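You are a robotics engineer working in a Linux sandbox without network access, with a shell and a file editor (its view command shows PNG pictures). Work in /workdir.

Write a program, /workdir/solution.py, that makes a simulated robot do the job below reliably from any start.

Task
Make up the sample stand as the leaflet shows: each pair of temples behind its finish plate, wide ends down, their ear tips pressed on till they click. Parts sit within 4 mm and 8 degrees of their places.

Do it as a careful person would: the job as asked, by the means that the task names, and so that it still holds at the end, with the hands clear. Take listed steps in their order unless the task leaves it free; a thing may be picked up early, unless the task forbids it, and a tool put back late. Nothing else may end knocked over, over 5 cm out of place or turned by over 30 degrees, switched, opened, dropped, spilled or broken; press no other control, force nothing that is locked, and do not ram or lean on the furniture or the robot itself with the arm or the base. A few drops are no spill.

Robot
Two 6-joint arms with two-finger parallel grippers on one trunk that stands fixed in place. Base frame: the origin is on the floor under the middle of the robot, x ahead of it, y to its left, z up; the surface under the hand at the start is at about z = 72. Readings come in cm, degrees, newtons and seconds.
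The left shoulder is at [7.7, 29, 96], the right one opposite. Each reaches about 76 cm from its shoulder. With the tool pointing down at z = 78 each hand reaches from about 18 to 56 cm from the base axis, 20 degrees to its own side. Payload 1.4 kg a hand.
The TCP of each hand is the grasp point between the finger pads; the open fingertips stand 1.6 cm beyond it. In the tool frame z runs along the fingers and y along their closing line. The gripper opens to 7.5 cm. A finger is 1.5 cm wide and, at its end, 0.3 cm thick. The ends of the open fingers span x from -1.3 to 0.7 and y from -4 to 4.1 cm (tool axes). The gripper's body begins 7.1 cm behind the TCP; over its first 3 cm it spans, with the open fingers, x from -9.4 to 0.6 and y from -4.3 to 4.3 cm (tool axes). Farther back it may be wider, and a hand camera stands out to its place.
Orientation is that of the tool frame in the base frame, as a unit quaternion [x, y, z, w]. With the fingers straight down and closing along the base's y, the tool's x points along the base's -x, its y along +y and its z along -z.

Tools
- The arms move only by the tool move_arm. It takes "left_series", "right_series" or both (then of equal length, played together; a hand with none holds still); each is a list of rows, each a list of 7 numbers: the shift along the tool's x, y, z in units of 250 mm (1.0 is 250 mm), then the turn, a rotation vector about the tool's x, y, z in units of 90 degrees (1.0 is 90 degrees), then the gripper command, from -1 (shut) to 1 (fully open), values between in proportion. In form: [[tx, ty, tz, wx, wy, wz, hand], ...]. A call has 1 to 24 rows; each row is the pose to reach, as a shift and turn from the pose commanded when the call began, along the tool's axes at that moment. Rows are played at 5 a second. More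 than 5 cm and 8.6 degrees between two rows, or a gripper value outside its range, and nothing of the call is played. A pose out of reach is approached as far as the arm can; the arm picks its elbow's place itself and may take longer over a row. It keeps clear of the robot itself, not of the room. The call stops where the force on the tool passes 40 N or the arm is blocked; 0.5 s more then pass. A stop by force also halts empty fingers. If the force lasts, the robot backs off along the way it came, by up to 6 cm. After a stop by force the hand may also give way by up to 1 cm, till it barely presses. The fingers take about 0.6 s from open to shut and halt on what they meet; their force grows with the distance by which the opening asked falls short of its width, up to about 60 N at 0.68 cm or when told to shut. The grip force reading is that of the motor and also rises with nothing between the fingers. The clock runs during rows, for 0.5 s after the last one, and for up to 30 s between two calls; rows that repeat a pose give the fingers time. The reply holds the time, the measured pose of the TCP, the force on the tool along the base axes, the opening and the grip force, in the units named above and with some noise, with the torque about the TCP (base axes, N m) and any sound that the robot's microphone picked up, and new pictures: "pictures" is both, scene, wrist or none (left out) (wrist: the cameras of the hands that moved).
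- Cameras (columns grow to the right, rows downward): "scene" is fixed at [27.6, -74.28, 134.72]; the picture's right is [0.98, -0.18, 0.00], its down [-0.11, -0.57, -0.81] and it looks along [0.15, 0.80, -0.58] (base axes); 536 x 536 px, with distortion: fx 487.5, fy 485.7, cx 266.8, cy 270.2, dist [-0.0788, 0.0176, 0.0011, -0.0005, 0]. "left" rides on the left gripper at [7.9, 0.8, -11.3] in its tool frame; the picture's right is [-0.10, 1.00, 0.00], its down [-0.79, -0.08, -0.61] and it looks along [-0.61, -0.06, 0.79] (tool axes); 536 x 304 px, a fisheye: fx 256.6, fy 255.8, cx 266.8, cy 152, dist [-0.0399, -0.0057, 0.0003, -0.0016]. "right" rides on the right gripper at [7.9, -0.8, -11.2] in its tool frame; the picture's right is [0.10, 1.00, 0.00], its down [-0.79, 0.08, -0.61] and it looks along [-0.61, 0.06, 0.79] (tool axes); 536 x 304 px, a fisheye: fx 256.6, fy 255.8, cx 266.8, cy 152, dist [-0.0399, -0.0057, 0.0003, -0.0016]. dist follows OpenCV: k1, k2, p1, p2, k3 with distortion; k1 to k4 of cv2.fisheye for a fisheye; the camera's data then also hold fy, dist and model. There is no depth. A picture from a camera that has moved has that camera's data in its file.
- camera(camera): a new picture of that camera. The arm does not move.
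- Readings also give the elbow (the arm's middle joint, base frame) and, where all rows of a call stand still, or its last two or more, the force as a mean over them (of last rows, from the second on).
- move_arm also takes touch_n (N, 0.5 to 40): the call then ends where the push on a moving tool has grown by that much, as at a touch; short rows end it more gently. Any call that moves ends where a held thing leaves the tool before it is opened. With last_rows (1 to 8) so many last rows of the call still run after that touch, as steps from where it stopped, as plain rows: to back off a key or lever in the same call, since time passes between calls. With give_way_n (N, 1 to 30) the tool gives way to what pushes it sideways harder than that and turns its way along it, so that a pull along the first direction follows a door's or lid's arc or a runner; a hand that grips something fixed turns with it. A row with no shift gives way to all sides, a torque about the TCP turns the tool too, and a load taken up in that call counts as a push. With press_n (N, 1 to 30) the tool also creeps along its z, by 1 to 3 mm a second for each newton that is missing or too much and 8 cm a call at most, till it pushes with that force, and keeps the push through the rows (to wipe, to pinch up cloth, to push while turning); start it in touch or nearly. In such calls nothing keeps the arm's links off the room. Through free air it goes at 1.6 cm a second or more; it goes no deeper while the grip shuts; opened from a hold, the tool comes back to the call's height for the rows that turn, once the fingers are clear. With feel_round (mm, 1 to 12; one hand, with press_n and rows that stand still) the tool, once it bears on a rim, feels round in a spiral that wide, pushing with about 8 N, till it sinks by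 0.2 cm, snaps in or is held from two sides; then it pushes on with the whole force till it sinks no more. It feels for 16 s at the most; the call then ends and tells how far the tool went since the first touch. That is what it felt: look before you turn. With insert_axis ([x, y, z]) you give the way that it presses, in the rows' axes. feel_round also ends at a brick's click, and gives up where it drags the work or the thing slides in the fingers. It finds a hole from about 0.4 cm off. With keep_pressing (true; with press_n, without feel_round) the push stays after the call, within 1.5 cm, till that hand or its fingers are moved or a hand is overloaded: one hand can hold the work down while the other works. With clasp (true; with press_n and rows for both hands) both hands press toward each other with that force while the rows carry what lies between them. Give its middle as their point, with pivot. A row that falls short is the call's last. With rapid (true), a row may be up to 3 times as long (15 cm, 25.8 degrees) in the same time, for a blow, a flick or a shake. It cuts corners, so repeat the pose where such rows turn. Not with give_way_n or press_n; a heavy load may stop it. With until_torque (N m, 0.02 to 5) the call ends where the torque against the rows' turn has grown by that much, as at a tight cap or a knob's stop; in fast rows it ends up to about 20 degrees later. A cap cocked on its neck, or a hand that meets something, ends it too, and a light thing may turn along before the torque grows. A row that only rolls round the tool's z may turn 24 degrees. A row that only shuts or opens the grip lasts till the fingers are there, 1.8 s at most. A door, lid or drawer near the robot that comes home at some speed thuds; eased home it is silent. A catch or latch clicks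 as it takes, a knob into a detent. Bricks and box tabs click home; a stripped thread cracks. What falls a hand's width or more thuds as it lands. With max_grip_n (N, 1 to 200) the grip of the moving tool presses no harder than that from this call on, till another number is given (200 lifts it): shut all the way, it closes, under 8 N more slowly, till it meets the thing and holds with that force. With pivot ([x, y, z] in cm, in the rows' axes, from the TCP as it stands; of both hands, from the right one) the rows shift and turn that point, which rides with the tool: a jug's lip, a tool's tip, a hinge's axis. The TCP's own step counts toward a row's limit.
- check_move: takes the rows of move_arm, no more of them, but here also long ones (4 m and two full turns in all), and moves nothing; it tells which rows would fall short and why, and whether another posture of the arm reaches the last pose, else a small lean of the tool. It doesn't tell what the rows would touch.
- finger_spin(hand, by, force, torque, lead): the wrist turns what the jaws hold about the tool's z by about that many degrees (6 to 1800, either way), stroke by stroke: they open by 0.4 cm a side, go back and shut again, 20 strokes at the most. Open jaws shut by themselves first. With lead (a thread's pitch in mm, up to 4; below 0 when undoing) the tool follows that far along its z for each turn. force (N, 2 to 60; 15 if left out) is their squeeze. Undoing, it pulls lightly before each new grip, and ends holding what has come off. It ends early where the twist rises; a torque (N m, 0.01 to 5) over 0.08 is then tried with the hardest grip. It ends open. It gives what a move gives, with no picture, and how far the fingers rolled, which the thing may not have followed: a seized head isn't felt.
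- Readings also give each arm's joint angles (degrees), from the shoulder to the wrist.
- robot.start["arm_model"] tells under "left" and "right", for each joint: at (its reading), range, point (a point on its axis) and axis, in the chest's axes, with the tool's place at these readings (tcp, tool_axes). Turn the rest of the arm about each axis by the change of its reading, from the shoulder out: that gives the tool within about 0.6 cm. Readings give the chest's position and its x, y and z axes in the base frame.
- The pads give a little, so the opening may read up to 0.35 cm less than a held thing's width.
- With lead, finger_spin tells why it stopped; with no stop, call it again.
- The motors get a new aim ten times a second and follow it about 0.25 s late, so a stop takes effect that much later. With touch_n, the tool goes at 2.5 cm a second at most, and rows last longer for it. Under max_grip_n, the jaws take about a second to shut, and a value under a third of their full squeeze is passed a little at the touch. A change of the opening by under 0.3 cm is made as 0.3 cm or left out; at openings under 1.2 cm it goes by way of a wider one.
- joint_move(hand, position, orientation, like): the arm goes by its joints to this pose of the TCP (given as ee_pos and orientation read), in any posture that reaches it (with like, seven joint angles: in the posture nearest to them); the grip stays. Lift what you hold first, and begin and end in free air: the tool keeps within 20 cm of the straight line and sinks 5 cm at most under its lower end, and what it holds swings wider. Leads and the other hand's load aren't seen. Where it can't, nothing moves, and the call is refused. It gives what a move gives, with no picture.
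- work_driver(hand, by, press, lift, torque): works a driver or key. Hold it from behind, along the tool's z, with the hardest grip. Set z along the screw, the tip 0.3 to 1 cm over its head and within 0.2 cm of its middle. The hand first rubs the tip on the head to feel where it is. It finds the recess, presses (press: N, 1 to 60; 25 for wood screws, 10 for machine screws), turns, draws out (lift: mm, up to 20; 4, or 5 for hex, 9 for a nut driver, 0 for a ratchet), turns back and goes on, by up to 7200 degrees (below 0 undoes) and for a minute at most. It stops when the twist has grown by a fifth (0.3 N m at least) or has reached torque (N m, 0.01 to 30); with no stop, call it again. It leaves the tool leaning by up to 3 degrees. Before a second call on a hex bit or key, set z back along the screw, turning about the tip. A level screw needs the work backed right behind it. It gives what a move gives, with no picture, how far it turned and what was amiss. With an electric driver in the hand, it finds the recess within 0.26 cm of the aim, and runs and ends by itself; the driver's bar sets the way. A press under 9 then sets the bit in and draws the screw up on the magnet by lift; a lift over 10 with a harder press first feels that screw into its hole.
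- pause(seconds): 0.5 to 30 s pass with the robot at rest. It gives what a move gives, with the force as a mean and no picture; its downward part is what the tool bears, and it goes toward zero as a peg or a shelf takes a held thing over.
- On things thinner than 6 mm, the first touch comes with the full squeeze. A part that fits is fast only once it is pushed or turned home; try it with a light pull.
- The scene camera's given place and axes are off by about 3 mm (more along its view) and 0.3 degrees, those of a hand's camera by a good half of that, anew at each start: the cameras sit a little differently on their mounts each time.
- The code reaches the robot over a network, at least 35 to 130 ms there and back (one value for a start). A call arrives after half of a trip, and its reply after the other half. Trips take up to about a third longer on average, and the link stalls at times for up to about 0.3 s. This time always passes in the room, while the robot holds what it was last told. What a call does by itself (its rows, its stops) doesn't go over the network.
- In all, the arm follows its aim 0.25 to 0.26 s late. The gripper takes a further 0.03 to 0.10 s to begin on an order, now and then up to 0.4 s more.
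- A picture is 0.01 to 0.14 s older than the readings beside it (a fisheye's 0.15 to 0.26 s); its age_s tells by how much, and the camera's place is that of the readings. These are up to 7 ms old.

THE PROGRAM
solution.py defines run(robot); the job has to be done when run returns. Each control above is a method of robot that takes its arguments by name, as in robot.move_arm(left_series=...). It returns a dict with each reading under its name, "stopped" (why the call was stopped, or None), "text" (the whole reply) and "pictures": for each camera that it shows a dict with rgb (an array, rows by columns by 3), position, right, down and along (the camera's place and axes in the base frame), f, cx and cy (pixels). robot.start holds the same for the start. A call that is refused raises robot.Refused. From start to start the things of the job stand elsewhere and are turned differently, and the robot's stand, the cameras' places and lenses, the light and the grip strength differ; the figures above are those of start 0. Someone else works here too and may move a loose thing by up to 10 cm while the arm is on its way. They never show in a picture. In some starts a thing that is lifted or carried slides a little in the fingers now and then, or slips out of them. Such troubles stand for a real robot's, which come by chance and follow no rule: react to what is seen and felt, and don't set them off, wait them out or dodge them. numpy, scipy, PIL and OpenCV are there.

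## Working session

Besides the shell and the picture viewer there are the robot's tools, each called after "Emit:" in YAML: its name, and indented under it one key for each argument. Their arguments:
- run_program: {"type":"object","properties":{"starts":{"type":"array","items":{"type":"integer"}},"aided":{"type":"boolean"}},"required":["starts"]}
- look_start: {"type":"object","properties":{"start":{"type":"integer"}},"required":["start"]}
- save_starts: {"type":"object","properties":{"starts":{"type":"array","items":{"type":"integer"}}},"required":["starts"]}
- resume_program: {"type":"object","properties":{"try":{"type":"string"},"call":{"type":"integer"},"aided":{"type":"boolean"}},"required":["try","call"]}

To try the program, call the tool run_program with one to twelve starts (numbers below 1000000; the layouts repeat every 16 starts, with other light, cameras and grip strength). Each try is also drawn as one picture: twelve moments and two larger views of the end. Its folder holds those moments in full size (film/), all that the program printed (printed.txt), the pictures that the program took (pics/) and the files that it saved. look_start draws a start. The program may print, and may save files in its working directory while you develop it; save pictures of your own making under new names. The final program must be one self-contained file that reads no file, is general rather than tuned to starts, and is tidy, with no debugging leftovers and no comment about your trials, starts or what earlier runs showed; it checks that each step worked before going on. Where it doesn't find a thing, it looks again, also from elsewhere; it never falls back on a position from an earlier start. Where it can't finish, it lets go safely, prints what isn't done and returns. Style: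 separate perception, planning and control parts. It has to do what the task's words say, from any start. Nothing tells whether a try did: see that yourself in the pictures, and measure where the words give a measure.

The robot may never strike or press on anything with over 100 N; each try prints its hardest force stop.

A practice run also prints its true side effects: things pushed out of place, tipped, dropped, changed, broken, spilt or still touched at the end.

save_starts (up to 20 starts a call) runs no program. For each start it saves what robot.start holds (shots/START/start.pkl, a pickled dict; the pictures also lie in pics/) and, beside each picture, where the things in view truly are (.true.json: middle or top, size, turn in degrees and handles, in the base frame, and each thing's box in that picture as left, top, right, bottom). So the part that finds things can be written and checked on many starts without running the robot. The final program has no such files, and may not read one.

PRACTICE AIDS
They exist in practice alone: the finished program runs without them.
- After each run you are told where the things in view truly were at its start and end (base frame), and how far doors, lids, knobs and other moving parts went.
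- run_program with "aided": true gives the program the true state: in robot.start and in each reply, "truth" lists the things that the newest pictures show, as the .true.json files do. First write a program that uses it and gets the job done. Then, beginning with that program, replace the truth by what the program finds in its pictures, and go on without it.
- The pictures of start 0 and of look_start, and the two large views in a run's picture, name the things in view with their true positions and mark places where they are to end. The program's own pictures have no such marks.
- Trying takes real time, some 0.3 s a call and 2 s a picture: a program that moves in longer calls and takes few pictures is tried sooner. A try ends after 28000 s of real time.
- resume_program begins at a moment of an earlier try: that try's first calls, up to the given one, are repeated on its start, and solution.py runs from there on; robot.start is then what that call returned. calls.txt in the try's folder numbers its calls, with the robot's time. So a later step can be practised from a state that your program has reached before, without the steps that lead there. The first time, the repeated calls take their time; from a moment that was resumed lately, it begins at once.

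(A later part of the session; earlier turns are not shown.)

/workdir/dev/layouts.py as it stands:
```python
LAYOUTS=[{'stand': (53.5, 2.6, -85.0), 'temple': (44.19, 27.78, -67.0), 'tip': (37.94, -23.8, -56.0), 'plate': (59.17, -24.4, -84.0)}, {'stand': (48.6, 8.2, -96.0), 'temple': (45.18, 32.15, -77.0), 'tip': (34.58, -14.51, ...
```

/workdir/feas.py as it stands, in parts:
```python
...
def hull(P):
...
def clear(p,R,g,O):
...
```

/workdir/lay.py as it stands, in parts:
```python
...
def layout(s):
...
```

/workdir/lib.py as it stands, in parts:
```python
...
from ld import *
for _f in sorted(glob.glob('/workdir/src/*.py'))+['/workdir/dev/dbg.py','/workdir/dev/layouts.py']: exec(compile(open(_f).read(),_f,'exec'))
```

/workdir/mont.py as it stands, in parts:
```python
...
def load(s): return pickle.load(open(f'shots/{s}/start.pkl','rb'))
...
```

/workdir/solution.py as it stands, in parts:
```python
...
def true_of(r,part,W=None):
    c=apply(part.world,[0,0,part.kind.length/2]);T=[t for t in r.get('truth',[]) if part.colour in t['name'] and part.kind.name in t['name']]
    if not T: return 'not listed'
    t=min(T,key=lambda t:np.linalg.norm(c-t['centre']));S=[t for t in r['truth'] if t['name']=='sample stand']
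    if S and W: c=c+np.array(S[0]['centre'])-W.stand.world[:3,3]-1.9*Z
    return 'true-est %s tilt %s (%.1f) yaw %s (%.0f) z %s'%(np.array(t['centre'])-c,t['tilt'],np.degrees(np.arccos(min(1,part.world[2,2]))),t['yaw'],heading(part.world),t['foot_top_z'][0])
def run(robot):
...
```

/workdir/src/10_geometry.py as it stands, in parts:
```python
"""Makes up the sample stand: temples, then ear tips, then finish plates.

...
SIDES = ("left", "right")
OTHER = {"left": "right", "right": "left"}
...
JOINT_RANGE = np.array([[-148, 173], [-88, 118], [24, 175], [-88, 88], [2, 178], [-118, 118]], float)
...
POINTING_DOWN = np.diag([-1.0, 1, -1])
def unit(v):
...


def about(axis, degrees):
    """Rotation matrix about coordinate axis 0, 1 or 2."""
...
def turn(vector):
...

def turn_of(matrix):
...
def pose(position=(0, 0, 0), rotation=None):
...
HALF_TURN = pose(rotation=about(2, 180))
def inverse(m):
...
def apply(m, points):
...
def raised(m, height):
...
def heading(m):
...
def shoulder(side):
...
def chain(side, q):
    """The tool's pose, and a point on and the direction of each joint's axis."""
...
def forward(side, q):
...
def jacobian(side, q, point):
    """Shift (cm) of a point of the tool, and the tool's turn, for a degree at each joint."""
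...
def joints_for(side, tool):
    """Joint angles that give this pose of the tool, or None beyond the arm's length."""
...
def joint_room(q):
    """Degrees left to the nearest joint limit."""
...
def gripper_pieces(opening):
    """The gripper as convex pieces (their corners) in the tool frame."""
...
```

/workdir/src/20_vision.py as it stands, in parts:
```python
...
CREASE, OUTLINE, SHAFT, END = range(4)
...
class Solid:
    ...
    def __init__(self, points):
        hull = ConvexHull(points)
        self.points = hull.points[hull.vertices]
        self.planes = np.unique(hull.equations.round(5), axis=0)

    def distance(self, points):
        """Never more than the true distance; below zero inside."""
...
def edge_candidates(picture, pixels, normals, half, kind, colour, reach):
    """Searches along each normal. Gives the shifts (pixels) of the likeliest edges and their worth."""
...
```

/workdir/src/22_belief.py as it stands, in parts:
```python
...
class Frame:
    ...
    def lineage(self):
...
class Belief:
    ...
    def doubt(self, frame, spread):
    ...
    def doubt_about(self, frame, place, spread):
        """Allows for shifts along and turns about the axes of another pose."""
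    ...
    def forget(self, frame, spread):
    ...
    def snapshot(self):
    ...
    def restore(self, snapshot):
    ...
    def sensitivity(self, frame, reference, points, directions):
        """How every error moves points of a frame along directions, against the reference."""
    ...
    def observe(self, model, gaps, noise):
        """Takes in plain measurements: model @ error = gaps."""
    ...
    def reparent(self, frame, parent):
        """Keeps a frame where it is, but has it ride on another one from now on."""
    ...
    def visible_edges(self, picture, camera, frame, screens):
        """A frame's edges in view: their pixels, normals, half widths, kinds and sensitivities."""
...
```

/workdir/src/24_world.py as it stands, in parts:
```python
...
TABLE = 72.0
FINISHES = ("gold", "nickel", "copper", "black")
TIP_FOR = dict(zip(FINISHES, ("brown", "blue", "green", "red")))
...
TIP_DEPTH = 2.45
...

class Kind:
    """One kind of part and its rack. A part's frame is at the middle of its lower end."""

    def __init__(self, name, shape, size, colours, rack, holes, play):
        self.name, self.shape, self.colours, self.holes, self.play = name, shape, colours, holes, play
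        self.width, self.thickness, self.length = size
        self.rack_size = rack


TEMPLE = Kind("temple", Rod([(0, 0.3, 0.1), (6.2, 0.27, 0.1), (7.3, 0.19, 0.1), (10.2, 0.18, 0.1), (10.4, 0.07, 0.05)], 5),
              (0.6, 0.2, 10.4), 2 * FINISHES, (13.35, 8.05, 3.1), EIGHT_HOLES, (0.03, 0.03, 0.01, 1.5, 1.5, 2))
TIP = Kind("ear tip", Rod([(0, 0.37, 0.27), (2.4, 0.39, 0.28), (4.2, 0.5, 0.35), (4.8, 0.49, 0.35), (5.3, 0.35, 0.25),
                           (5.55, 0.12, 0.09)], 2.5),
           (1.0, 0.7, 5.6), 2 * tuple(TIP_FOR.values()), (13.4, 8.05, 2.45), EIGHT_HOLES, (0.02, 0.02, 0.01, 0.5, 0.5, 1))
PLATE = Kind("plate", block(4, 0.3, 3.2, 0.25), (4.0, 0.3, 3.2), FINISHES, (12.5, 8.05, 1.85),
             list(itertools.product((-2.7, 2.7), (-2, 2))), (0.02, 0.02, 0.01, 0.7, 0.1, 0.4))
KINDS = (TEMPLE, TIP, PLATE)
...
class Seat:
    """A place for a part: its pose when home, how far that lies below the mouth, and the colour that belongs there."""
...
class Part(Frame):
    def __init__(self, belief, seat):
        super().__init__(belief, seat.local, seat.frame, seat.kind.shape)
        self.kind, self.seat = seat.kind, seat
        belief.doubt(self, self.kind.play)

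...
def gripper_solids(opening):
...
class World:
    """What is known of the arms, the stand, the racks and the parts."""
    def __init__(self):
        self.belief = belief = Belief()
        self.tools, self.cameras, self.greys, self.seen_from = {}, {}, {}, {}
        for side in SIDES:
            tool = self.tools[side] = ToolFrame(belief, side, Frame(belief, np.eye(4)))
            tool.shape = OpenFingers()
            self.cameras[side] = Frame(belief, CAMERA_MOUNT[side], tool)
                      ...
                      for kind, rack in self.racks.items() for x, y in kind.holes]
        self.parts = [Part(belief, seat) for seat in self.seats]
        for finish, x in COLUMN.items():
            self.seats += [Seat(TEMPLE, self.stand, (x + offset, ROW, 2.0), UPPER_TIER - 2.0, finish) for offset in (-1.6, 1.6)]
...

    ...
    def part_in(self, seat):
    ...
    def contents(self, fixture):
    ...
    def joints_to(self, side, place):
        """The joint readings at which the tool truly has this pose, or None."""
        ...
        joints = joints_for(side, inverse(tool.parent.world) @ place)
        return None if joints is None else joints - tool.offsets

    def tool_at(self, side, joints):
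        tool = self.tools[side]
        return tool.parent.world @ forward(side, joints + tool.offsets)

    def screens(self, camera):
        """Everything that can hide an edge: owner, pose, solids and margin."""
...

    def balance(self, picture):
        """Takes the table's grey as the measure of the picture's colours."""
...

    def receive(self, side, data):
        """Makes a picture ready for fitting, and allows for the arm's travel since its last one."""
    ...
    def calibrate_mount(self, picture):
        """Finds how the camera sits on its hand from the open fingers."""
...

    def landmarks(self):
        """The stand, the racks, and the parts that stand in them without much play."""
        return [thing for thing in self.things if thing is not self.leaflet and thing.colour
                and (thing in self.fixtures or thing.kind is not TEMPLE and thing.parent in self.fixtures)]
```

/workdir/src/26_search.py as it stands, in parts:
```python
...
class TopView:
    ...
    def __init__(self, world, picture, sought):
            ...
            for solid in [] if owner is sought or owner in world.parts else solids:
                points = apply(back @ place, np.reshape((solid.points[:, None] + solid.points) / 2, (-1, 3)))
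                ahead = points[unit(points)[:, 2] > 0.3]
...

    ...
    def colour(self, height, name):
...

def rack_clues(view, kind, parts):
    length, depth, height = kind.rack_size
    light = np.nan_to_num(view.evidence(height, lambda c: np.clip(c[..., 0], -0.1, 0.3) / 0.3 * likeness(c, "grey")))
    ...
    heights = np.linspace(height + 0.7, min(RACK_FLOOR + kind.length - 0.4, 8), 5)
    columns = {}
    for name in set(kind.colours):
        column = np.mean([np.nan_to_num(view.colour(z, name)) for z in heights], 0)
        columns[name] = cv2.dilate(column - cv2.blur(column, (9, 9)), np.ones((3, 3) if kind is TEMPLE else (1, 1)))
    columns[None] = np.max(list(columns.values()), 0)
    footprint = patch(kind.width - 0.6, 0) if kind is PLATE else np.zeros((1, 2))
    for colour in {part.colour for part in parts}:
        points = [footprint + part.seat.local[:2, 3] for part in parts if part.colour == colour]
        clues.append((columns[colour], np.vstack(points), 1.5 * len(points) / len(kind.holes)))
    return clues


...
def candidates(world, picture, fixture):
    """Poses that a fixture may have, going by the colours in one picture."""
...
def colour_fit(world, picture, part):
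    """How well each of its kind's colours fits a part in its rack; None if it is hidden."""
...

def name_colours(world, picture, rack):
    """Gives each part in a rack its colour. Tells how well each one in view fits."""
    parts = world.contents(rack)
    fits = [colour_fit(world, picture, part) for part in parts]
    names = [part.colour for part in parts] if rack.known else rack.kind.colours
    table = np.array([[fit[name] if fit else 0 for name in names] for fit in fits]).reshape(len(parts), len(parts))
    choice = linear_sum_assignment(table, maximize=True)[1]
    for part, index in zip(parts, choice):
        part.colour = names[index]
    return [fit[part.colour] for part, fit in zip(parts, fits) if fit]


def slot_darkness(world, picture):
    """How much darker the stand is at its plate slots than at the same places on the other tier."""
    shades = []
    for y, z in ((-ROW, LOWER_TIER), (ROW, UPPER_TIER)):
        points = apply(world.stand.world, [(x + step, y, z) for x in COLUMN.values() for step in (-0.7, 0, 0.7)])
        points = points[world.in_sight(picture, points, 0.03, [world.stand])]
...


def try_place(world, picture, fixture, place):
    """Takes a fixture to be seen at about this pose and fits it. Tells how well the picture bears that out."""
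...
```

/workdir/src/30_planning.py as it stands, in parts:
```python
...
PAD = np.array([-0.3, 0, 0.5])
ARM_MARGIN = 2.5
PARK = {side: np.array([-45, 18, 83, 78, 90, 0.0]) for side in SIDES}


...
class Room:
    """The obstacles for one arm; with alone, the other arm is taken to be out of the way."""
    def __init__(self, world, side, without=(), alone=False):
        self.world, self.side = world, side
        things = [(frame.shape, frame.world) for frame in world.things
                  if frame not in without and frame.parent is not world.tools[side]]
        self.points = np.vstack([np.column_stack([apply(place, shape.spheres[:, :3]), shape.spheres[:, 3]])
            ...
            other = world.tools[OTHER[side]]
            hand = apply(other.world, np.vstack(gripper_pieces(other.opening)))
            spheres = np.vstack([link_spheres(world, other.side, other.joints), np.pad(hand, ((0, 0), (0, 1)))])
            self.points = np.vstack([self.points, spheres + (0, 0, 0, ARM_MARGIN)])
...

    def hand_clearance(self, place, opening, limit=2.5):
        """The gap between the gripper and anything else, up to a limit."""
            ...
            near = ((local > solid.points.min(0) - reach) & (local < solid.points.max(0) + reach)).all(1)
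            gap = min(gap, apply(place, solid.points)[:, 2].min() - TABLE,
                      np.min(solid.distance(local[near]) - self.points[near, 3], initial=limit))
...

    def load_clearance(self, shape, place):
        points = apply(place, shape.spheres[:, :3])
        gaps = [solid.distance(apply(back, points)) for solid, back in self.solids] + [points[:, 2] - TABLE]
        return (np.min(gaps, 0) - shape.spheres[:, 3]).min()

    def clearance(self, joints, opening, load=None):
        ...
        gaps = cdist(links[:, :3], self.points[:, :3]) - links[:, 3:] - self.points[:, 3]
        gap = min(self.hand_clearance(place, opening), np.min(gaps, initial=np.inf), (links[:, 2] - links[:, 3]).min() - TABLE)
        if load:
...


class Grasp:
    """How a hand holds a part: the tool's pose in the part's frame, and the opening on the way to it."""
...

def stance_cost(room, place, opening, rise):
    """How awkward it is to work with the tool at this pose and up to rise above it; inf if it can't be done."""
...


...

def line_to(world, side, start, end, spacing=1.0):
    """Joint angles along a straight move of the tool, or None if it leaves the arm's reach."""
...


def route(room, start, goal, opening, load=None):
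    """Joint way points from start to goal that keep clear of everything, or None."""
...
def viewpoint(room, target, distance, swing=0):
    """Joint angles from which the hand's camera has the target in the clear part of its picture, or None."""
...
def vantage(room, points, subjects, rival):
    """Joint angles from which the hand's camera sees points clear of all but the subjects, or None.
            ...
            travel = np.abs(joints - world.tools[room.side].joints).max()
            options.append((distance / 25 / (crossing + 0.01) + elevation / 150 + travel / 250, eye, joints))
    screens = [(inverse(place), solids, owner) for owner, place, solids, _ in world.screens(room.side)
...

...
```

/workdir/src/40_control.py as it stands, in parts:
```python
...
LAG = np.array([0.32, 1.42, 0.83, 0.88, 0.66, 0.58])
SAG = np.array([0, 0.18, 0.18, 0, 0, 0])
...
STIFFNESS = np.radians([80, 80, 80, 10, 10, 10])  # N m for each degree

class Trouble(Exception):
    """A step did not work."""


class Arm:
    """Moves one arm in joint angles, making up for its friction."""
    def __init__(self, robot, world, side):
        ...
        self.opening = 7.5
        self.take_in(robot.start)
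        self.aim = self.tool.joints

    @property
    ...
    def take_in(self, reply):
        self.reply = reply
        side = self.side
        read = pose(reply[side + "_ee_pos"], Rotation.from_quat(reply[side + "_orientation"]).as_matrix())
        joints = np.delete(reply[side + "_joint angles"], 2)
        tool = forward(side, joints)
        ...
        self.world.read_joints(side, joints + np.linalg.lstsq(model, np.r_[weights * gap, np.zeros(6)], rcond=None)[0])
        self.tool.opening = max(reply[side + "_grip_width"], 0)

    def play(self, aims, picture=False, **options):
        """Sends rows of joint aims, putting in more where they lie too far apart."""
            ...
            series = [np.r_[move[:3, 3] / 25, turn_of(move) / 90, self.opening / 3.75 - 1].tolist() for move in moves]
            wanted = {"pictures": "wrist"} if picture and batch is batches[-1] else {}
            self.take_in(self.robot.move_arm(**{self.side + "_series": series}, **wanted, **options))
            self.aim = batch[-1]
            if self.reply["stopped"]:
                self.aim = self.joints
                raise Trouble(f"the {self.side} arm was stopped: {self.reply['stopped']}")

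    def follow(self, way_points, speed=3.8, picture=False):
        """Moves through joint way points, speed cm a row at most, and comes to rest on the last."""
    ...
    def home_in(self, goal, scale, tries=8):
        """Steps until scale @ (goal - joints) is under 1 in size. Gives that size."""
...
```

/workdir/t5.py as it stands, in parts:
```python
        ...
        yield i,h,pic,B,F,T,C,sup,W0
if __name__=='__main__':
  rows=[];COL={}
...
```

```bash
cd /workdir; python - <<'E'
s=open('src/26_search.py').read()
s=s[:s.index("def name_colours(")]+'''def name_colours(world, picture, rack):
    """Deals out the colours among the parts in a rack so that they fit best."""
    parts = world.contents(rack)
    names = [part.colour for part in parts]
    fits = [colour_fit(world, picture, part) or dict.fromkeys(names, 0.1) for part in parts]
    table = np.reshape([[fit[name] for name in names] for fit in fits], (len(parts), len(parts)))
    for part, index in zip(parts, linear_sum_assignment(table, maximize=True)[1]):
        part.colour = names[index]


def colour_agreement(world, picture, rack):
    """For each part in view in a rack, how well its colour fits."""
    fits = [(part, colour_fit(world, picture, part)) for part in world.contents(rack)]
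    return [fit[part.colour] for part, fit in fits if fit]


'''+s[s.index("def slot_darkness("):s.index("def try_place(")]+'''def fit_from(world, picture, fixture, place):
    """Takes a fixture to be seen at about this pose and fits it. Gives its support."""
    belief, camera = world.belief, world.cameras[picture.name]
    if not fixture.found:
        fixture.local, fixture.found = place, True
        belief.forget(fixture, (8, 8, 0, 0, 0, 15))
    half = fixture.shape.solids[0].points[:, 0].max()
    ends = np.repeat([(-half, 0, 0), (half, 0, 0)], 2, 0)
    sight = unit(apply(place, ends[::2]) - camera.world[:3, 3])
    level = unit(np.cross(sight, Z))
    across = np.stack([level, np.cross(sight, level)], 1).reshape(4, 3)
    gaps = ((apply(place, ends) - apply(fixture.world, ends)) * across).sum(1)
    belief.observe(belief.sensitivity(fixture, camera, apply(fixture.world, ends), across), gaps, 0.3 + 0.07 * half)
    return world.fit(picture, [fixture], (30, 10, 3)).get(fixture)


def conviction(world, picture, fixture, support):
    """How well a fitted fixture agrees with the picture; from 1 on it counts as found."""
    if fixture is world.leaflet:
        return min(support.mean / 0.6, support.count / 55)
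    if fixture is world.stand:
        shown = support.mean > 0.5 and support.count > 200
        return shown * (support.mean / 0.5 if fixture.known else slot_darkness(world, picture) / 0.15)
    if not fixture.known:
        name_colours(world, picture, fixture)
    colours = np.mean(colour_agreement(world, picture, fixture) or [0 if world.contents(fixture) else 0.7])
    return (support.count > 100 and colours >= 0.7) * support.mean * colours / 0.33


def locate(world, picture, fixture):
    """Searches a picture for a fixture. Tells whether it was found."""
    belief = world.belief
    before = best = belief.snapshot()
    bar = 1
    for place in candidates(world, picture, fixture):
        support = fit_from(world, picture, fixture, place)
        score = conviction(world, picture, fixture, support) if support else 0
        if score > bar:
            best, bar = belief.snapshot(), score
        belief.restore(before)
    belief.restore(best)
    return bar > 1
'''
s=s.replace('''def rack_clues(view, kind, parts):
    length''','''def rack_clues(view, rack, parts):
    kind = rack.kind
    length''')
s=s.replace('''    for colour in {part.colour for part in parts}:
        points = [footprint + part.seat.local[:2, 3] for part in parts if part.colour == colour]
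        clues.append((columns[colour], np.vstack(points), 1.5 * len(points) / len(kind.holes)))
    return clues''','''    if parts:
        clues.append((np.max(columns, 0), np.vstack([footprint + part.seat.local[:2, 3] for part in parts]),
                      1.5 * len(parts) / len(kind.holes)))
    return clues''')
s=s.replace('''    columns = {}
''','''    columns = []
''').replace('''columns[name] = cv2.dilate(column - cv2.blur(column, (9, 9)), np.ones((3, 3) if kind is TEMPLE else (1, 1)))
    columns[None] = np.max(list(columns.values()), 0)
''','''columns.append(cv2.dilate(column - cv2.blur(column, (9, 9)), np.ones((3, 3) if kind is TEMPLE else (1, 1))))
''').replace("rack_clues(view, rack, parts):\n    kind = rack.kind\n","rack_clues(view, kind, parts):\n")
open('src/26_search.py','w').write(s)

s=open('src/24_world.py').read()
s=s.replace('''    def __init__(self, belief, seat):
        super().__init__(belief, seat.local, seat.frame, seat.kind.shape)''','''    def __init__(self, belief, seat, colour):
        super().__init__(belief, seat.local, seat.frame, seat.kind.shape, colour)''')
s=s.replace('''        self.parts = [Part(belief, seat) for seat in self.seats]
''','''        colours = itertools.chain(*(kind.colours for kind in KINDS))
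        self.parts = [Part(belief, seat, colour) for seat, colour in zip(self.seats, colours)]
''')
s=s.replace('''        self.rack_size = rack
''','''        self.rack_size = rack
        self.facings = [np.eye(4), HALF_TURN] if isinstance(shape, Rod) else [np.eye(4)]
''')
s=s[:s.index("    def landmarks(self):")]+'''    def landmarks(self):
        """The stand, the racks, and the parts that stand in them without much play."""
        fixtures = [fixture for fixture in self.fixtures if fixture.found and fixture is not self.leaflet]
        return fixtures + [part for part in self.parts if part.kind is not TEMPLE and part.parent in fixtures and part.parent.known]

    def track(self, picture, subjects=(), widths=(22, 5)):
        """Fits landmarks and subjects to a picture and gives their support. Notices a fixture that has gone."""
        before = self.belief.snapshot()
        support = self.fit(picture, list(dict.fromkeys([*self.landmarks(), *subjects])), widths)
        eye = self.cameras[picture.name].world[:3, 3]
        gone = [fixture for fixture in self.fixtures if fixture in support and support[fixture].count > 90
                and support[fixture].mean < 0.17 and np.linalg.norm(fixture.world[:3, 3] - eye) < 35]
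        if gone:
            self.belief.restore(before)
            for fixture in gone:
                fixture.found = False
            raise Trouble(f"the {gone[0]} is not where it was")
        return support

    def settle_into(self, part, seat):
        """Takes a part to stand in a seat from now on, leaning as it was last seen."""
        rotation = seat.frame.world[:3, :3].T @ part.world[:3, :3]
        lean = turn_of(rotation @ about(2, 180 * (rotation[0, 0] < 0)))
        limit = 2 * np.array(part.kind.play[3:])
        part.local, part.parent, part.seat = seat.local @ pose(rotation=turn(np.clip(lean, -limit, limit))), seat.frame, seat
        self.belief.forget(part, part.kind.play)
'''
s=s.replace('''class Kind:''','''class Trouble(Exception):
    """A step did not work."""


class Kind:''')
open('src/24_world.py','w').write(s)

s=open('src/40_control.py').read()
s=s.replace('''class Trouble(Exception):
    """A step did not work."""


''','')
s=s.replace('''        self.take_in(robot.start)
        self.aim = self.tool.joints
''','''        self.sounds = []
        self.take_in(robot.start)
        self.aim = self.tool.joints
''')
s=s.replace('''        self.reply = reply
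        side = self.side
''','''        side = self.side
        self.sounds.append(str(reply.get("heard", "")))
''')
s=s.replace('''    def play(self, aims, picture=False, **options):''','''    def anchor(self):
        """Commands the pose that the arm has, so that its aim is known."""
        self.aim = np.clip(self.joints, JOINT_RANGE[:, 0] + 1, JOINT_RANGE[:, 1] - 1)
        place = forward(self.side, self.aim)
        self.take_in(self.robot.joint_move(hand=self.side, position=place[:3, 3].tolist(),
                                           orientation=Rotation.from_matrix(place[:3, :3]).as_quat().tolist()))

    def play(self, aims):''')
s=s.replace('''            wanted = {"pictures": "wrist"} if picture and batch is batches[-1] else {}
            self.take_in(self.robot.move_arm(**{self.side + "_series": series}, **wanted, **options))
            self.aim = batch[-1]
            if self.reply["stopped"]:
                self.aim = self.joints
                raise Trouble(f"the {self.side} arm was stopped: {self.reply['stopped']}")
''','''            reply = self.robot.move_arm(**{self.side + "_series": series})
            self.take_in(reply)
            self.aim = batch[-1]
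            if reply["stopped"] or "out of reach" in reply["text"]:
                self.aim = self.joints
                raise Trouble(reply["stopped"] or f"the {self.side} arm fell short")
''')
s=s.replace(", picture=False","").replace(", picture)",")")
s=s.replace('''    def set_opening(self, opening):
        self.opening = opening
        self.play([self.joints - SAG] * 3)
''','''    def rest(self, rows=2):
        self.play([self.joints - SAG] * rows)

    def set_opening(self, opening):
        self.opening = opening
        self.rest(6 if opening == 0 else 3)

    def press(self, point, force):
        """Pushes straight down through a point (in the arm's own frame) with a force, then eases off."""
        start = self.joints
        wind_up = -np.degrees(jacobian(self.side, start + self.tool.offsets, point)[2]) * force / 100 / STIFFNESS
        friction = np.clip(wind_up, -LAG, LAG)
        self.play([start - SAG + friction + share * wind_up for share in (0.3, 0.6, 1, 1, 1, 1)])
        self.rest()
''')
open('src/40_control.py','w').write(s)

s=open('src/30_planning.py').read()
s=s.replace('''            hand = apply(other.world, np.vstack(gripper_pieces(other.opening)))
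''','''            hand = apply(other.world, np.vstack([solid.filling for solid in gripper_solids(other.opening)]))
''')
s=s.replace('''        self.world, self.side = world, side
        things =''','''        self.world, self.side = world, side
        self.floor = TABLE if all(fixture.found for fixture in (world.stand, *world.racks.values())) else ABOVE_ALL
        things =''')
s=s.replace("[:, 2].min() - TABLE,","[:, 2].min() - self.floor,").replace("[points[:, 2] - TABLE]","[points[:, 2] - self.floor]").replace(".min() - TABLE)",".min() - self.floor)")
s=s.replace("ARM_MARGIN = 2.5\n","ARM_MARGIN = 2.5\nABOVE_ALL = 87.5\n")
a=s.index("def stance_cost(");b=s.index("def line_to(")
s=s[:a]+'''def stance_cost(room, place, opening, strictness=1):
    """How awkward it is to work with the tool at this pose and just above it; inf if it can't be done."""
    joints = [room.world.joints_to(room.side, raised(place, height)) for height in (0, RISE)]
    spare = min(joint_room(q) for q in joints)
    if spare < 3.5 * strictness:
        return np.inf
    gap = 2.5
    for height in (0, RISE / 2, RISE):
        gap = min(gap, room.hand_clearance(raised(place, height), opening))
        if gap <= 0.15 * strictness:
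            return np.inf
    return 6 / spare + 0.6 / gap + 8 / (joints[0][2] - 20)


def grasps_for(world, part, origin, seat):
    """Grasps that take a part from a pose into a seat, each with its cost."""
    options = []
    for side in SIDES:
        room = Room(world, side, [part], alone=True)
        for yaw, pitch in itertools.product((0, 90, 180, 270), range(-40, 76, 4)):
            grasp = Grasp(part.kind, side, yaw, pitch)
            if joint_room(world.joints_to(side, origin @ grasp.tool)) < 3.5:
                continue
            cost = min(stance_cost(room, seat.world @ facing @ grasp.tool, grasp.opening) for facing in part.kind.facings)
            if cost < np.inf:
                cost += stance_cost(room, origin @ grasp.tool, grasp.opening) + ((pitch - 15) / 40) ** 2
            if cost < np.inf:
                options.append((cost, grasp))
    return options


def stopovers(world, part, seat):
    """Free seats in which a part could be gripped anew, each with the cost of going on to the seat."""
    free = [other for other in world.seats if other.kind is part.kind and other is not seat and not world.part_in(other)]
    costs = [min((cost for cost, _ in grasps_for(world, part, other.world, seat)), default=np.inf) for other in free]
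    return [(other, cost + STOPOVER_COST) for other, cost in zip(free, costs) if cost < np.inf]


def picks_for(world, seat):
    """Ways to fetch a part for a seat, best first: cost, part and grasp."""
    parts = [part for part in world.parts if part.kind is seat.kind and part.colour == seat.colour != part.seat.colour]
    picks = [(cost, part, grasp) for part in parts for cost, grasp in grasps_for(world, part, part.world, seat)]
    if min((pick[0] for pick in picks), default=np.inf) > STOPOVER_COST + 4:
        picks += [(cost + onward, part, grasp) for part in parts for other, onward in stopovers(world, part, seat)
                  for cost, grasp in grasps_for(world, part, part.world, other)]
    return sorted(picks, key=lambda pick: pick[0])


def destination(world, side, part, grasp, seat):
    """Where and facing which way to put a held part: in its seat, else where it can be gripped anew; or None."""
    room = Room(world, side, alone=True)

    def best(options):
        ways = [(onward + stance_cost(room, other.world @ facing @ inverse(part.local), grasp.opening, 0.5), other, facing)
                for other, onward in options for facing in part.kind.facings]
        return min((way for way in ways if way[0] < np.inf), key=lambda way: way[0], default=None)

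    way = best([(seat, 0)]) or best(stopovers(world, part, seat))
    return way and way[1:]


'''+s[b:]
s=s.replace("ABOVE_ALL = 87.5\n","ABOVE_ALL = 87.5\nRISE = 4.5\nSTOPOVER_COST = 4\n")
s=s.replace("options.append((distance / 25 / (crossing + 0.01) +","options.append((distance / 25 / np.clip(crossing, 0.01, 0.87) +")
s=s.replace("    return None\n\n\n\ndef vantage","    return None\n\n\ndef vantage")
open('src/30_planning.py','w').write(s)

s=open('src/20_vision.py').read()
s=s.replace('''        self.planes = np.unique(hull.equations.round(5), axis=0)
''','''        self.planes = np.unique(hull.equations.round(5), axis=0)
        self.filling = np.array([(a + b) / 2 for a, b in itertools.combinations_with_replacement(self.points, 2)])
''')
open('src/20_vision.py','w').write(s)
s=open('src/26_search.py').read()
s=s.replace("apply(back @ place, np.reshape((solid.points[:, None] + solid.points) / 2, (-1, 3)))","apply(back @ place, solid.filling)")
open('src/26_search.py','w').write(s)
E
cat > src/50_hand.py <<'E'

# ======================================================================================
# Control: what a hand can do
# ======================================================================================

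PRESSES = (12, 15, 18, 21)
SLIDE = np.array([0.2, 0.03, 0.2, 0.5, 3, 1])
SEEN = 0.25


class Hand:
    """An arm with its gripper and camera, steered by what the cameras see."""

    def __init__(self, robot, world, side):
        self.robot, self.world, self.side = robot, world, side
        self.arm, self.tool = Arm(robot, world, side), world.tools[side]
        self.other = self.load = self.grasp = None

    def picture(self):
        return self.world.receive(self.side, self.robot.camera(camera=self.side)["pictures"][self.side])

    def look(self, *subjects):
        """Improves the belief with a new picture. Tells how well it bears out the first subject, if that is in view."""
        support = self.world.track(self.picture(), subjects).get(subjects[0])
        return support.mean if support else None

    def expect(self, part, *others):
        if (self.look(part, *others) or 0) < SEEN:
            raise Trouble(f"the {part} is not to be seen where it should be")

    def way_to(self, joints):
        room, opening = Room(self.world, self.side), self.tool.opening
        alone = Room(self.world, self.side, alone=True).clearance(joints, opening, self.load)
        if room.clearance(joints, opening, self.load) < min(alone, 2.4) - 0.01:
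            return None
        return route(room, self.arm.joints, joints, opening, self.load)

    def travel(self, joints):
        """Goes to joint angles through free air; the other hand makes room if it has to."""
        if joint_room(joints) < 1:
            raise Trouble(f"the {self.side} hand does not reach that far")
        way = self.way_to(joints)
        if not way and not self.other.load:
            self.other.arm.follow(self.other.way_to(PARK[self.other.side]) or [self.other.arm.joints])
            way = self.way_to(joints)
        if not way:
            raise Trouble(f"the {self.side} hand has no free way")
        self.arm.follow(way)

    def line(self, place, speed=1.0):
        way = line_to(self.world, self.side, self.tool.world, place)
        if not way:
            raise Trouble(f"the {self.side} hand does not reach that far")
        self.arm.follow(way, speed)

    def settle(self, place, point, flat, up, tilt, tries=8):
        """Brings the tool to a pose, so that a point of it is within the given distances of its own."""
        joints = self.world.joints_to(self.side, place)
        if joint_room(joints) < 0.5:
            raise Trouble(f"the {self.side} hand does not reach that far")
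        model = jacobian(self.side, joints, apply(forward(self.side, joints), point))
        self.arm.home_in(joints, model / np.array([[flat, flat, up, tilt, tilt, 1.5 * tilt]]).T, tries)

    def miss(self, place, point):
        """How far sideways a point of the tool is from where this pose would have it."""
        return np.linalg.norm((apply(self.tool.world, point) - apply(place, point))[:2])

    def back_off(self, height):
        """Rises straight up, as far as that is free and within reach."""
        room, opening = Room(self.world, self.side), self.tool.opening
        room.floor = TABLE
        least = min(room.clearance(self.arm.joints, opening), 0.5) - 0.2
        for rise in np.arange(height, 0, -1):
            way = line_to(self.world, self.side, self.tool.world, raised(self.tool.world, rise))
            if way and all(room.clearance(joints, opening) > least for joints in way):
                return self.arm.follow(way, 1.5)

    def pick(self, part, grasp):
        """Takes a part out of its seat."""
        def above(height):
            return raised(part.world @ grasp.tool, height)

        belief = self.world.belief
        neighbours = [other for other in self.world.parts if other.parent is part.parent and other is not part]
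        self.arm.set_opening(grasp.opening)
        self.travel(self.world.joints_to(self.side, above(grasp.depth + 2)))
        self.expect(part, *neighbours)
        self.line(above(grasp.depth + 0.6))
        self.expect(part, *neighbours)
        self.settle(above(grasp.depth + 0.6), PAD, 0.12, 0.4, 2)
        self.line(above(0))
        self.expect(part)
        for _ in range(3):
            self.settle(above(0), PAD, 0.06, 0.15, 1.2)
            self.expect(part)
            if self.miss(above(0), PAD) < 0.15:
                break
        try:
            self.arm.set_opening(0)
            if not self.grips(grasp):
                raise Trouble(f"the fingers missed the {part}")
            belief.doubt(part, part.kind.play)
            self.expect(part)
        except Trouble:
            self.arm.set_opening(grasp.opening)
            raise
        belief.reparent(part, self.tool)
        self.load, self.grasp, seat, part.seat = part, grasp, part.seat, None
        self.line(raised(self.tool.world, seat.depth + 2.1), 0.8)
        belief.doubt(part, (0.03, 0.03, 0.03, 0.3, 0.3, 0.3))
        self.find_load()

    def grips(self, grasp):
        return max(grasp.span - 0.4, 0.08) < self.tool.opening < grasp.span + 0.3

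    def find_load(self):
        """Sees how the held part sits in the fingers; it may have slid."""
        belief = self.world.belief
        if not self.grips(self.grasp):
            raise Trouble(f"the {self.load} has left the fingers")
        belief.doubt_about(self.load, self.tool.world @ pose(PAD), SLIDE)
        self.expect(self.load)

    def watch_from(self, seat):
        """Goes where its camera sees a seat from another side than the other hand's. Tells whether it got there."""
        heights = np.linspace(-2.5, 3, 8) if seat.kind is TIP else np.linspace(0.2, 3, 6)
        points = apply(seat.world, np.outer(seat.depth + heights, Z))
        subjects = [self.other.load] + [seat.frame] * (seat.kind is TIP)
        joints = vantage(Room(self.world, self.side), points, subjects, self.world.cameras[self.other.side].world[:3, 3])
        if joints is None:
            return False
        if self.arm.opening < 7.5:
            self.arm.set_opening(7.5)
        way = self.way_to(joints)
        if way:
            self.arm.follow(way)
        return bool(way)

    def place(self, seat, facing):
        """Puts the held part into a seat and lets go."""
        def above(height):
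            return seat.world @ pose((seat.depth + height) * Z) @ facing @ inverse(part.local)

        def look_together():
            if seat.kind is TIP:
                belief.doubt(seat.frame, (0, 0, 0, 0.5, 0.5, 0))
            belief.doubt_about(part, self.tool.world @ pose(PAD), SLIDE / 10)
            if watched:
                self.other.look(part, *temples)
            self.expect(part, *temples)

        part, belief = self.load, self.world.belief
        temples = [other for other in self.world.contents(seat.fixture) if other.kind is TEMPLE
                   and seat.kind is TIP and np.linalg.norm((other.world - seat.world)[:2, 3]) < 4.5]
        self.travel(self.world.joints_to(self.side, above(2)))
        self.find_load()
        watched = self.other.watch_from(seat)
        look_together()
        self.line(above(0.6))
        for _ in range(6):
            self.settle(above(0.35), part.local[:3, 3], 0.05, 0.12, 1.5)
            look_together()
            if self.miss(above(0.35), part.local[:3, 3]) < 0.075:
                break
        else:
            raise Trouble(f"the {part} does not come to rest over its place")
        for height in (-0.1, -0.5):
            self.settle(above(height), part.local[:3, 3], 0.05, 0.12, 1.5, 1)
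        look_together()
        self.check_entry(seat, seat.depth)
        if seat.frame in temples:
            self.line(above(-1.2), 0.6)
            look_together()
            self.check_entry(seat, seat.depth - 0.7)
            self.press_on(seat, facing)
        else:
            self.line(above(0.1 - seat.depth), 0.6)
            look_together()
            self.check_entry(seat, 0.45)
        self.let_go(seat)

    def check_entry(self, seat, height):
        """The held part's foot has to be on the seat's axis and under a height."""
        foot = apply(inverse(seat.world), self.load.world[:3, 3])
        if np.linalg.norm(foot[:2]) > 0.27 or foot[2] > height:
            raise Trouble(f"the {self.load} did not go in")

    def press_on(self, seat, facing):
        """Brings the temple upright by the held ear tip, and presses that on till it clicks."""
        temple, tip = seat.frame, self.load
        home = temple.seat.world @ seat.local @ facing @ inverse(tip.local)
        self.arm.sounds.clear()
        self.line(raised(home, 0.6), 0.5)
        self.settle(raised(home, 0.4), tip.local[:3, 3], 0.08, 0.25, 1.5, 3)
        self.line(raised(home, -0.9), 0.5)
        if (self.tool.world - home)[2, 3] < -0.5:
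            raise Trouble(f"the {tip} went past its temple")
        temple.local = temple.seat.local
        for force in PRESSES:
            if "snap" not in "".join(self.arm.sounds):
                self.arm.press(apply(inverse(self.tool.parent.world), temple.world[:3, 3]), force)
        if "snap" not in "".join(self.arm.sounds):
            raise Trouble(f"the {tip} did not click")

    def let_go(self, seat):
        part = self.load
        self.arm.set_opening(self.grasp.opening)
        self.world.settle_into(part, seat)
        self.load = None
        self.line(raised(self.tool.world, self.grasp.depth + 1.4))
        self.expect(part, *[frame for frame in part.lineage()[1:] if isinstance(frame, Part)])
E
cat > src/60_job.py <<'E'

# ======================================================================================
# The job
# ======================================================================================

STEPS = [(TEMPLE, FINISHES[:2]), (TEMPLE, FINISHES[2:]), (TIP, FINISHES[:2]), (TIP, FINISHES[2:]), (PLATE, FINISHES)]
# Where to look over the table from: the hand, the TCP's position and the tool's pitch.
OVERVIEWS = [("left", (38, 14, 102), 8), ("right", (38, -14, 102), 8), ("right", (50, -20, 103), 20),
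             ("left", (27, 22, 99), 0), ("right", (27, -22, 99), 0), ("left", (50, 20, 103), 20),
             ("left", (30, 4, 101), 0), ("right", (46, -8, 102), 14)]
ATTEMPTS = 8


class Job:
    def __init__(self, robot):
        self.robot, self.world = robot, World()
        self.hands = {side: Hand(robot, self.world, side) for side in SIDES}
        for side, hand in self.hands.items():
            hand.other = self.hands[OTHER[side]]
        self.calibrated, self.oriented = set(), set()
        self.random = np.random.default_rng(0)

    def overview(self, side, position, pitch):
        """Looks over the table from one place for all that is missing."""
        world, hand = self.world, self.hands[side]
        if not hand.load and hand.arm.opening < 7.5:
            hand.arm.set_opening(7.5)
        hand.travel(joints_for(side, pose(position, about(1, -pitch) @ POINTING_DOWN)))
        picture = hand.picture()
        if side not in self.calibrated:
            world.calibrate_mount(picture)
            self.calibrated.add(side)
        found = [fixture for fixture in world.fixtures if fixture.found]
        if found and side not in self.oriented and not any(locate(world, picture, fixture) for fixture in found):
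            return
        if found:
            world.track(picture, widths=(22, 8, 3))
        for fixture in world.fixtures:
            if not fixture.found:
                locate(world, picture, fixture)
        if any(fixture.found for fixture in world.fixtures):
            self.oriented.add(side)

    def survey(self):
        """Finds the stand, the racks and the leaflet, from ever other places."""
        world = self.world
        for count, (side, position, pitch) in enumerate(3 * OVERVIEWS):
            wanted = world.fixtures if count < len(OVERVIEWS) else world.fixtures[:-1]
            if len(self.oriented) == 2 and all(fixture.found for fixture in wanted):
                return
            self.overview(side, position + self.random.uniform(-1, 1, 3) * (3, 4, 0) * (count >= len(OVERVIEWS)), pitch)
        raise Trouble("not found: " + ", ".join(str(fixture) for fixture in world.fixtures if not fixture.found))

    def inspect(self, fixture, side):
        """Looks at a fixture from close by; of a rack, tells the parts' colours."""
        world, hand = self.world, self.hands[side]
        if hand.load:
            return
        for swing in (0, 20, -20):
            joints = viewpoint(Room(world, side, alone=True), fixture.world[:3, 3] + 3 * Z, 23, swing)
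            if joints is None:
                continue
            hand.travel(joints)
            picture = hand.picture()
            world.track(picture, widths=(22, 8, 3))
            if fixture is world.stand:
                return
            name_colours(world, picture, fixture)
            fits = colour_agreement(world, picture, fixture)
            if len(fits) >= len(world.contents(fixture)) - 1 and min(fits, default=1) > 0.3:
                return
        if fixture is not world.stand:
            fixture.found = False
            raise Trouble(f"the parts in the {fixture} can't be made out")

    def get_bearings(self):
        world = self.world
        self.survey()
        for rack in world.racks.values():
            if not rack.known:
                self.inspect(rack, min(SIDES, key=lambda side: np.linalg.norm(shoulder(side) - rack.world[:3, 3])))
                rack.known = True
        if not world.stand.known:
            for side in SIDES:
                self.inspect(world.stand, side)
            world.stand.known = True

    def recover(self):
        """Gets both hands clear after a step that failed."""
        lost = not all(fixture.found for fixture in self.world.fixtures[:-1])
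        for hand in self.hands.values():
            hand.back_off(12 if lost else 4)
            hand.arm.anchor()
            self.world.belief.doubt(hand.tool, [0.4] * 6)

    def persist(self, action):
        """Does something, and tries again from clear of the work where it fails."""
        for attempt in range(ATTEMPTS):
            try:
                if attempt:
                    self.recover()
                self.get_bearings()
                return action(attempt)
            except (Trouble, self.robot.Refused) as trouble:
                print("Trying again:", trouble)
        raise Trouble("too many attempts failed")

    def fill(self, seat, attempt):
        """Brings the right part into a seat."""
        world = self.world
        for _ in range(4):
            hand = next((hand for hand in self.hands.values() if hand.load), None)
            if not hand and world.part_in(seat):
                return
            if not hand:
                picks = picks_for(world, seat)
                if not picks:
                    raise Trouble(f"no {seat.colour} {seat.kind.name} can be brought to its place")
                _, part, grasp = min(picks, key=lambda pick: pick[0] + 0.5 * attempt * self.random.random())
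                hand = self.hands[grasp.side]
                hand.pick(part, grasp)
            way = destination(world, hand.side, hand.load, hand.grasp, seat)
            if not way:
                raise Trouble(f"the {hand.load} can't be put down as it is held")
            hand.place(*way)
        raise Trouble(f"the {seat.colour} {seat.kind.name} does not get to its place")

    def seats_for(self, kind, finishes):
        """The seats of one step, those farthest from the rack first."""
        world = self.world
        if kind is TIP:
            seats = [Seat(TIP, world.part_in(seat), (0, 0, TEMPLE.length - TIP_DEPTH), TIP_DEPTH, TIP_FOR[seat.colour])
                     for seat in self.seats_for(TEMPLE, finishes)]
        else:
            seats = [seat for seat in world.seats if seat.kind is kind and seat.colour in finishes]
        return sorted(seats, key=lambda seat: -np.linalg.norm((seat.world - world.racks[kind].world)[:2, 3]))

    def make_up(self):
        for hand in self.hands.values():
            hand.arm.anchor()
        self.persist(lambda attempt: None)
        for kind, finishes in STEPS:
            for seat in self.seats_for(kind, finishes):
                self.persist(functools.partial(self.fill, seat))

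    def withdraw(self):
        for hand in self.hands.values():
            hand.back_off(4)
            hand.travel(PARK[hand.side])


def run(robot):
    job = Job(robot)
    try:
        job.make_up()
    except Trouble as trouble:
        print("Giving up:", trouble)
    job.withdraw()
E
cat > dev/dbg.py <<'E'
import pickle,time,os,traceback
np.set_printoptions(precision=2,suppress=True,linewidth=200)
REPLAY=globals().get('REPLAY')
def read_log(path):
    out=[]
    with open(path,'rb') as f:
        while True:
            try: out.append(pickle.load(f))
            except EOFError: return out
class Rec:
    def __init__(s,robot):
        s.f=open(REPLAY[0],'rb') if REPLAY else None;s.out=open('log.pkl','wb')
        s._r=robot;s.start=pickle.load(s.f)['r'] if s.f else robot.start;s.Refused=robot.Refused;s.n=0;s.last=s.start;s.clock=0
        pickle.dump(dict(r=s.start,call='start',kw={}),s.out)
    def __getattr__(s,name):
        def f(**kw):
            s.n+=1
            if s.f and s.n<=REPLAY[1]:
                e=pickle.load(s.f);assert e['call']==name,(s.n,name,e['call']);r=e['r']
                if name=='move_arm':
                    k=list(kw)[0]
                    if k not in e['kw'] or np.shape(kw[k])!=np.shape(e['kw'][k]) or np.abs(np.array(kw[k])-e['kw'][k]).max()>.02: print('REPLAY DIFFERS',s.n)
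                if s.n==REPLAY[1]: print('LIVE')
            else: r=getattr(s._r,name)(**kw)
            pickle.dump(dict(call=name,kw=kw,r=r),s.out);s.out.flush();s.last=r;s.clock=r.get('clock',s.clock)
            if r.get('heard'): print('   heard',r['heard'],'call',s.n)
            return r
        return f
def overlay(W,pic,frames,z=2):
    im=cv2.resize(pic.rgb,None,fx=z,fy=z,interpolation=cv2.INTER_CUBIC);cam=W.cameras[pic.name];scr=W.screens(pic.name)
    for f in frames:
        v=W.belief.visible_edges(pic,cam,f,scr)
        if not len(v['kind']): continue
        sh,w=edge_candidates(pic,v['pixels'],v['normals'],v['half'],v['kind'],f.colour,np.full(len(v['kind']),2.5));s=(w*np.exp(-.5*(sh/.8)**2)).max(1)
        for p,w,k in zip(v['pixels'],s,v['kind']): cv2.circle(im,tuple(((p+.5)*z*16-8).astype(int)),26 if k==END else 11,(0,255,0) if w>.2 else (255,0,255),-1,cv2.LINE_AA,4)
    return im[::-1,::-1] if pic.fisheye else im
def true_of(r,part,W):
    c=apply(part.world,[0,0,part.kind.length/2]);T=[t for t in r.get('truth',[]) if part.colour in t['name'] and part.kind.name in t['name']]
    if not T: return ''
    S=[t for t in r['truth'] if t['name']=='sample stand']
    if S: c=c+np.array(S[0]['centre'])-W.stand.world[:3,3]-1.9*Z
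    t=min(T,key=lambda t:np.linalg.norm(c-t['centre']))
    return 'T-e %s tilt %s(%.0f) z %s'%(np.array(t['centre'])-c,t['tilt'],np.degrees(np.arccos(min(1,part.world[2,2]))),t['foot_top_z'][0])
REC=None
def wrap(cls,name,before=None,after=None):
    old=getattr(cls,name) if cls else globals()[name]
    def new(*a,**k):
        if before: before(*a,**k)
        r=old(*a,**k)
        if after: after(r,*a,**k)
        return r
    setattr(cls,name,new) if cls else globals().__setitem__(name,new)
def say(*a): print('[%d %.0fs]'%(REC.n,REC.clock),*a)
_track=World.track;_fit=World.fit
def fit(W,pic,frames,*a,**k):
    W.last=(list(frames),_fit(W,pic,frames,*a,**k));return W.last[1]
def track(W,pic,subjects=(),widths=(22,5)):
    T0=W.tools[pic.name].world
    try: return _track(W,pic,subjects,widths)
    finally:
        fr,sup=W.last;s=subjects[0] if subjects else None
        print('  %d %s'%(REC.n,pic.name[0]),' '.join('%s %.2f/%d'%(f.name[:3],sup[f].mean,sup[f].count) for f in W.fixtures if f in sup),'| mv',(10*(W.tools[pic.name].world-T0)[:3,3]).round(1),
              ' '.join('%.2f/%d'%(sup[f].mean,sup[f].count) if f in sup else '-' for f in subjects[:3]),true_of(REC.last,s,W) if s else '')
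        cv2.imwrite('o%04d.jpg'%REC.n,overlay(W,pic,fr)[...,::-1],[cv2.IMWRITE_JPEG_QUALITY,88])
World.fit=fit;World.track=track
wrap(None,'locate',after=lambda r,W,pic,f:say('locate',pic.name,f,r,np.r_[f.world[:2,3],heading(f.world)] if r else ''))
wrap(None,'colour_agreement',after=lambda r,W,pic,f:None)
wrap(Job,'inspect',after=lambda r,J,f,side:say('inspected',f,np.r_[f.world[:2,3],heading(f.world)],' '.join(p.colour for p in J.world.contents(f))))
wrap(Hand,'pick',lambda h,p,g:say('PICK',p,g),lambda r,h,p,g:say('picked w %.2f'%h.tool.opening,'off',p.local[:3,3]-inverse(g.tool)[:3,3],turn_of(p.local@g.tool)))
wrap(Hand,'place',lambda h,s,f:say('PLACE',h.load,s.fixture,s.local[:3,3],s.colour),lambda r,h,s,f:say('placed',turn_of((s.frame if s.kind is TIP else h.world.part_in(s)).local),'cpu %.0f'%time.process_time()))
wrap(Hand,'watch_from',after=lambda r,h,s:r or say('NO VANTAGE'))
wrap(Hand,'check_entry',lambda h,s,z:print('   entry',apply(inverse(s.world),h.load.world[:3,3]),'limit',round(z,2)))
wrap(Arm,'press',lambda a,p,F:say('press',F))
_run=run
def run(robot):
    global REC
    REC=Rec(robot)
    try: _run(REC)
    except Exception: traceback.print_exc(file=__import__('sys').stdout);raise
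    finally: say('END cpu %.0f'%time.process_time())
E
cat > sim.py <<'E'
"""kinematic dry run with perfect perception: python sim.py layout..."""
import os;os.environ['OMP_NUM_THREADS']='1';os.environ['OPENBLAS_NUM_THREADS']='1'
import glob,sys,pickle,time
for _f in sorted(glob.glob('/workdir/src/*.py'))+['/workdir/dev/layouts.py']: exec(compile(open(_f).read(),_f,'exec'))
np.set_printoptions(precision=2,suppress=True,linewidth=200)
TEM=[('gold',-1.6,2),('gold',1.6,-2),('nickel',-4.8,-2),('nickel',4.8,2),('copper',4.8,-2),('copper',-4.8,2),('black',1.6,2),('black',-1.6,-2)]
TIPS=[('brown',-1.6,-2),('brown',1.6,2),('blue',-4.8,2),('blue',4.8,-2),('green',-4.8,-2),('green',-1.6,2),('red',1.6,-2),('red',4.8,2)]
PLA=[('gold',-2.7,2),('nickel',-2.7,-2),('copper',2.7,2),('black',2.7,-2)]
def from_layout(W,lay):
    P=lambda k:pose((*lay[k][:2],72),about(2,lay[k][2]))
    for f,k,tab in((W.stand,'stand',0),(W.racks[TEMPLE],'temple',TEM),(W.racks[TIP],'tip',TIPS),(W.racks[PLATE],'plate',PLA)):
        f.local=P(k);f.found=f.known=True
        for p in W.contents(f): p.colour=[n for n,x,y in tab if abs(x-p.local[0,3])+abs(y-p.local[1,3])<.1][0]
    W.leaflet.found=True;W.leaflet.local=pose((max(lay['stand'][0]+14.5,lay['plate'][0]+8),lay['stand'][1]-3,72),about(2,-84))
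    if lay['stand'][2]>0: W.leaflet.local[0,3]=max(lay['stand'][0]+21,65)
class Fake:
    class Refused(Exception): pass
    def __init__(s):
        s.q={h:np.array([10,15,85,80,90,10.]) for h in SIDES};s.cmd={h:forward(h,s.q[h]) for h in s.q};s.w={h:7.5 for h in s.q};s.t=0;s.start=s.reply()
    def reply(s):
        r=dict(stopped=None,text='',pictures={},clock=s.t)
        for h,q in s.q.items():
            T=forward(h,q);r[h+'_ee_pos']=T[:3,3].tolist();r[h+'_orientation']=Rotation.from_matrix(T[:3,:3]).as_quat().tolist();r[h+'_joint angles']=np.insert(q,2,0).tolist()
            r[h+'_grip_width']=max(s.w[h],.3)
        return r
    def move_arm(s,**kw):
        for h in s.q:
            rows=kw.get(h+'_series')
            if not rows: continue
            assert len(rows)<=24;base=s.cmd[h]
            for r in rows:
                T=base@pose(np.array(r[:3])*25,turn(np.array(r[3:6])*90));d=inverse(s.cmd[h])@T
                assert np.linalg.norm(d[:3,3])<=5 and np.linalg.norm(turn_of(d))<=8.6 and -1<=r[6]<=1
                s.cmd[h]=T;a=joints_for(h,T);s.w[h]=(r[6]+1)*3.75;s.t+=.2
                if a is None: print('short');continue
                s.q[h]=a+SAG
        s.t+=.5;return s.reply()
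    def joint_move(s,hand,position,orientation,like=None):
        s.cmd[hand]=pose(position,Rotation.from_quat(orientation).as_matrix());return s.reply()
Hand.look=lambda s,*a:1;Hand.grips=lambda s,g:True;Hand.press_on=lambda s,*a:None;Job.get_bearings=lambda s:None
_pf=picks_for;OUT=[]
def picks_for(W,seat):
    r=_pf(W,seat)
    if r: OUT.append('%s%s%d/%d:%.1f'%(r[0][1].colour[:2],r[0][2].side[0].upper(),r[0][2].yaw,r[0][2].pitch,r[0][0]))
    return r
_w=Hand.watch_from
def w(h,seat):
    r=_w(h,seat)
    if not r: OUT[-1]+='!V'
    return r
Hand.watch_from=w
if __name__=='__main__':
  ATTEMPTS=2
  for i in map(int,sys.argv[1:]):
    R=Fake();J=Job(R);from_layout(J.world,LAYOUTS[i]);t=time.time();OUT.clear()
    try: J.make_up();J.withdraw()
    except Trouble as e: print('FAIL',e)
    print(i,'cpu %.0f sim %.0f'%(time.time()-t,R.t),' '.join(OUT),flush=True)
E
timeout 500 python sim.py 0 5 2>&1 | tail -20
```

```text
0 cpu 20 sim 630 niL90/32:1.4 niL90/28:1.5 goL90/28:1.3 goL90/24:1.4 blL90/56:2.6 blL90/48:2.6 coL90/44:1.7 coL90/36:1.6 brL0/36:2.5 brL0/40:2.8 blL0/44:2.2 blR90/44:2.5 grR90/40:2.0 grR90/36:2.1 reR90/32:1.7 reR90/28:1.7 goR90/48:3.0 niR90/40:2.7 coR90/40:2.0 blR90/40:1.9
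5 cpu 24 sim 685 niL90/52:2.2 niL90/48:2.4 goL90/44:1.8 goL90/40:1.9 blR90/56:2.4 blR90/56:4.1 coR90/56:2.3 coL90/56:2.6 brL90/44:2.5 brL90/52:3.5 blL90/48:2.8 blL90/60:3.4 grL90/60:2.9 grR90/56:3.5 reR90/52:2.6 reR90/52:2.5 goR90/52:9.7 goL90/48:2.5 niR90/52:3.4 coR90/44:2.4 blR90/44:2.2
```

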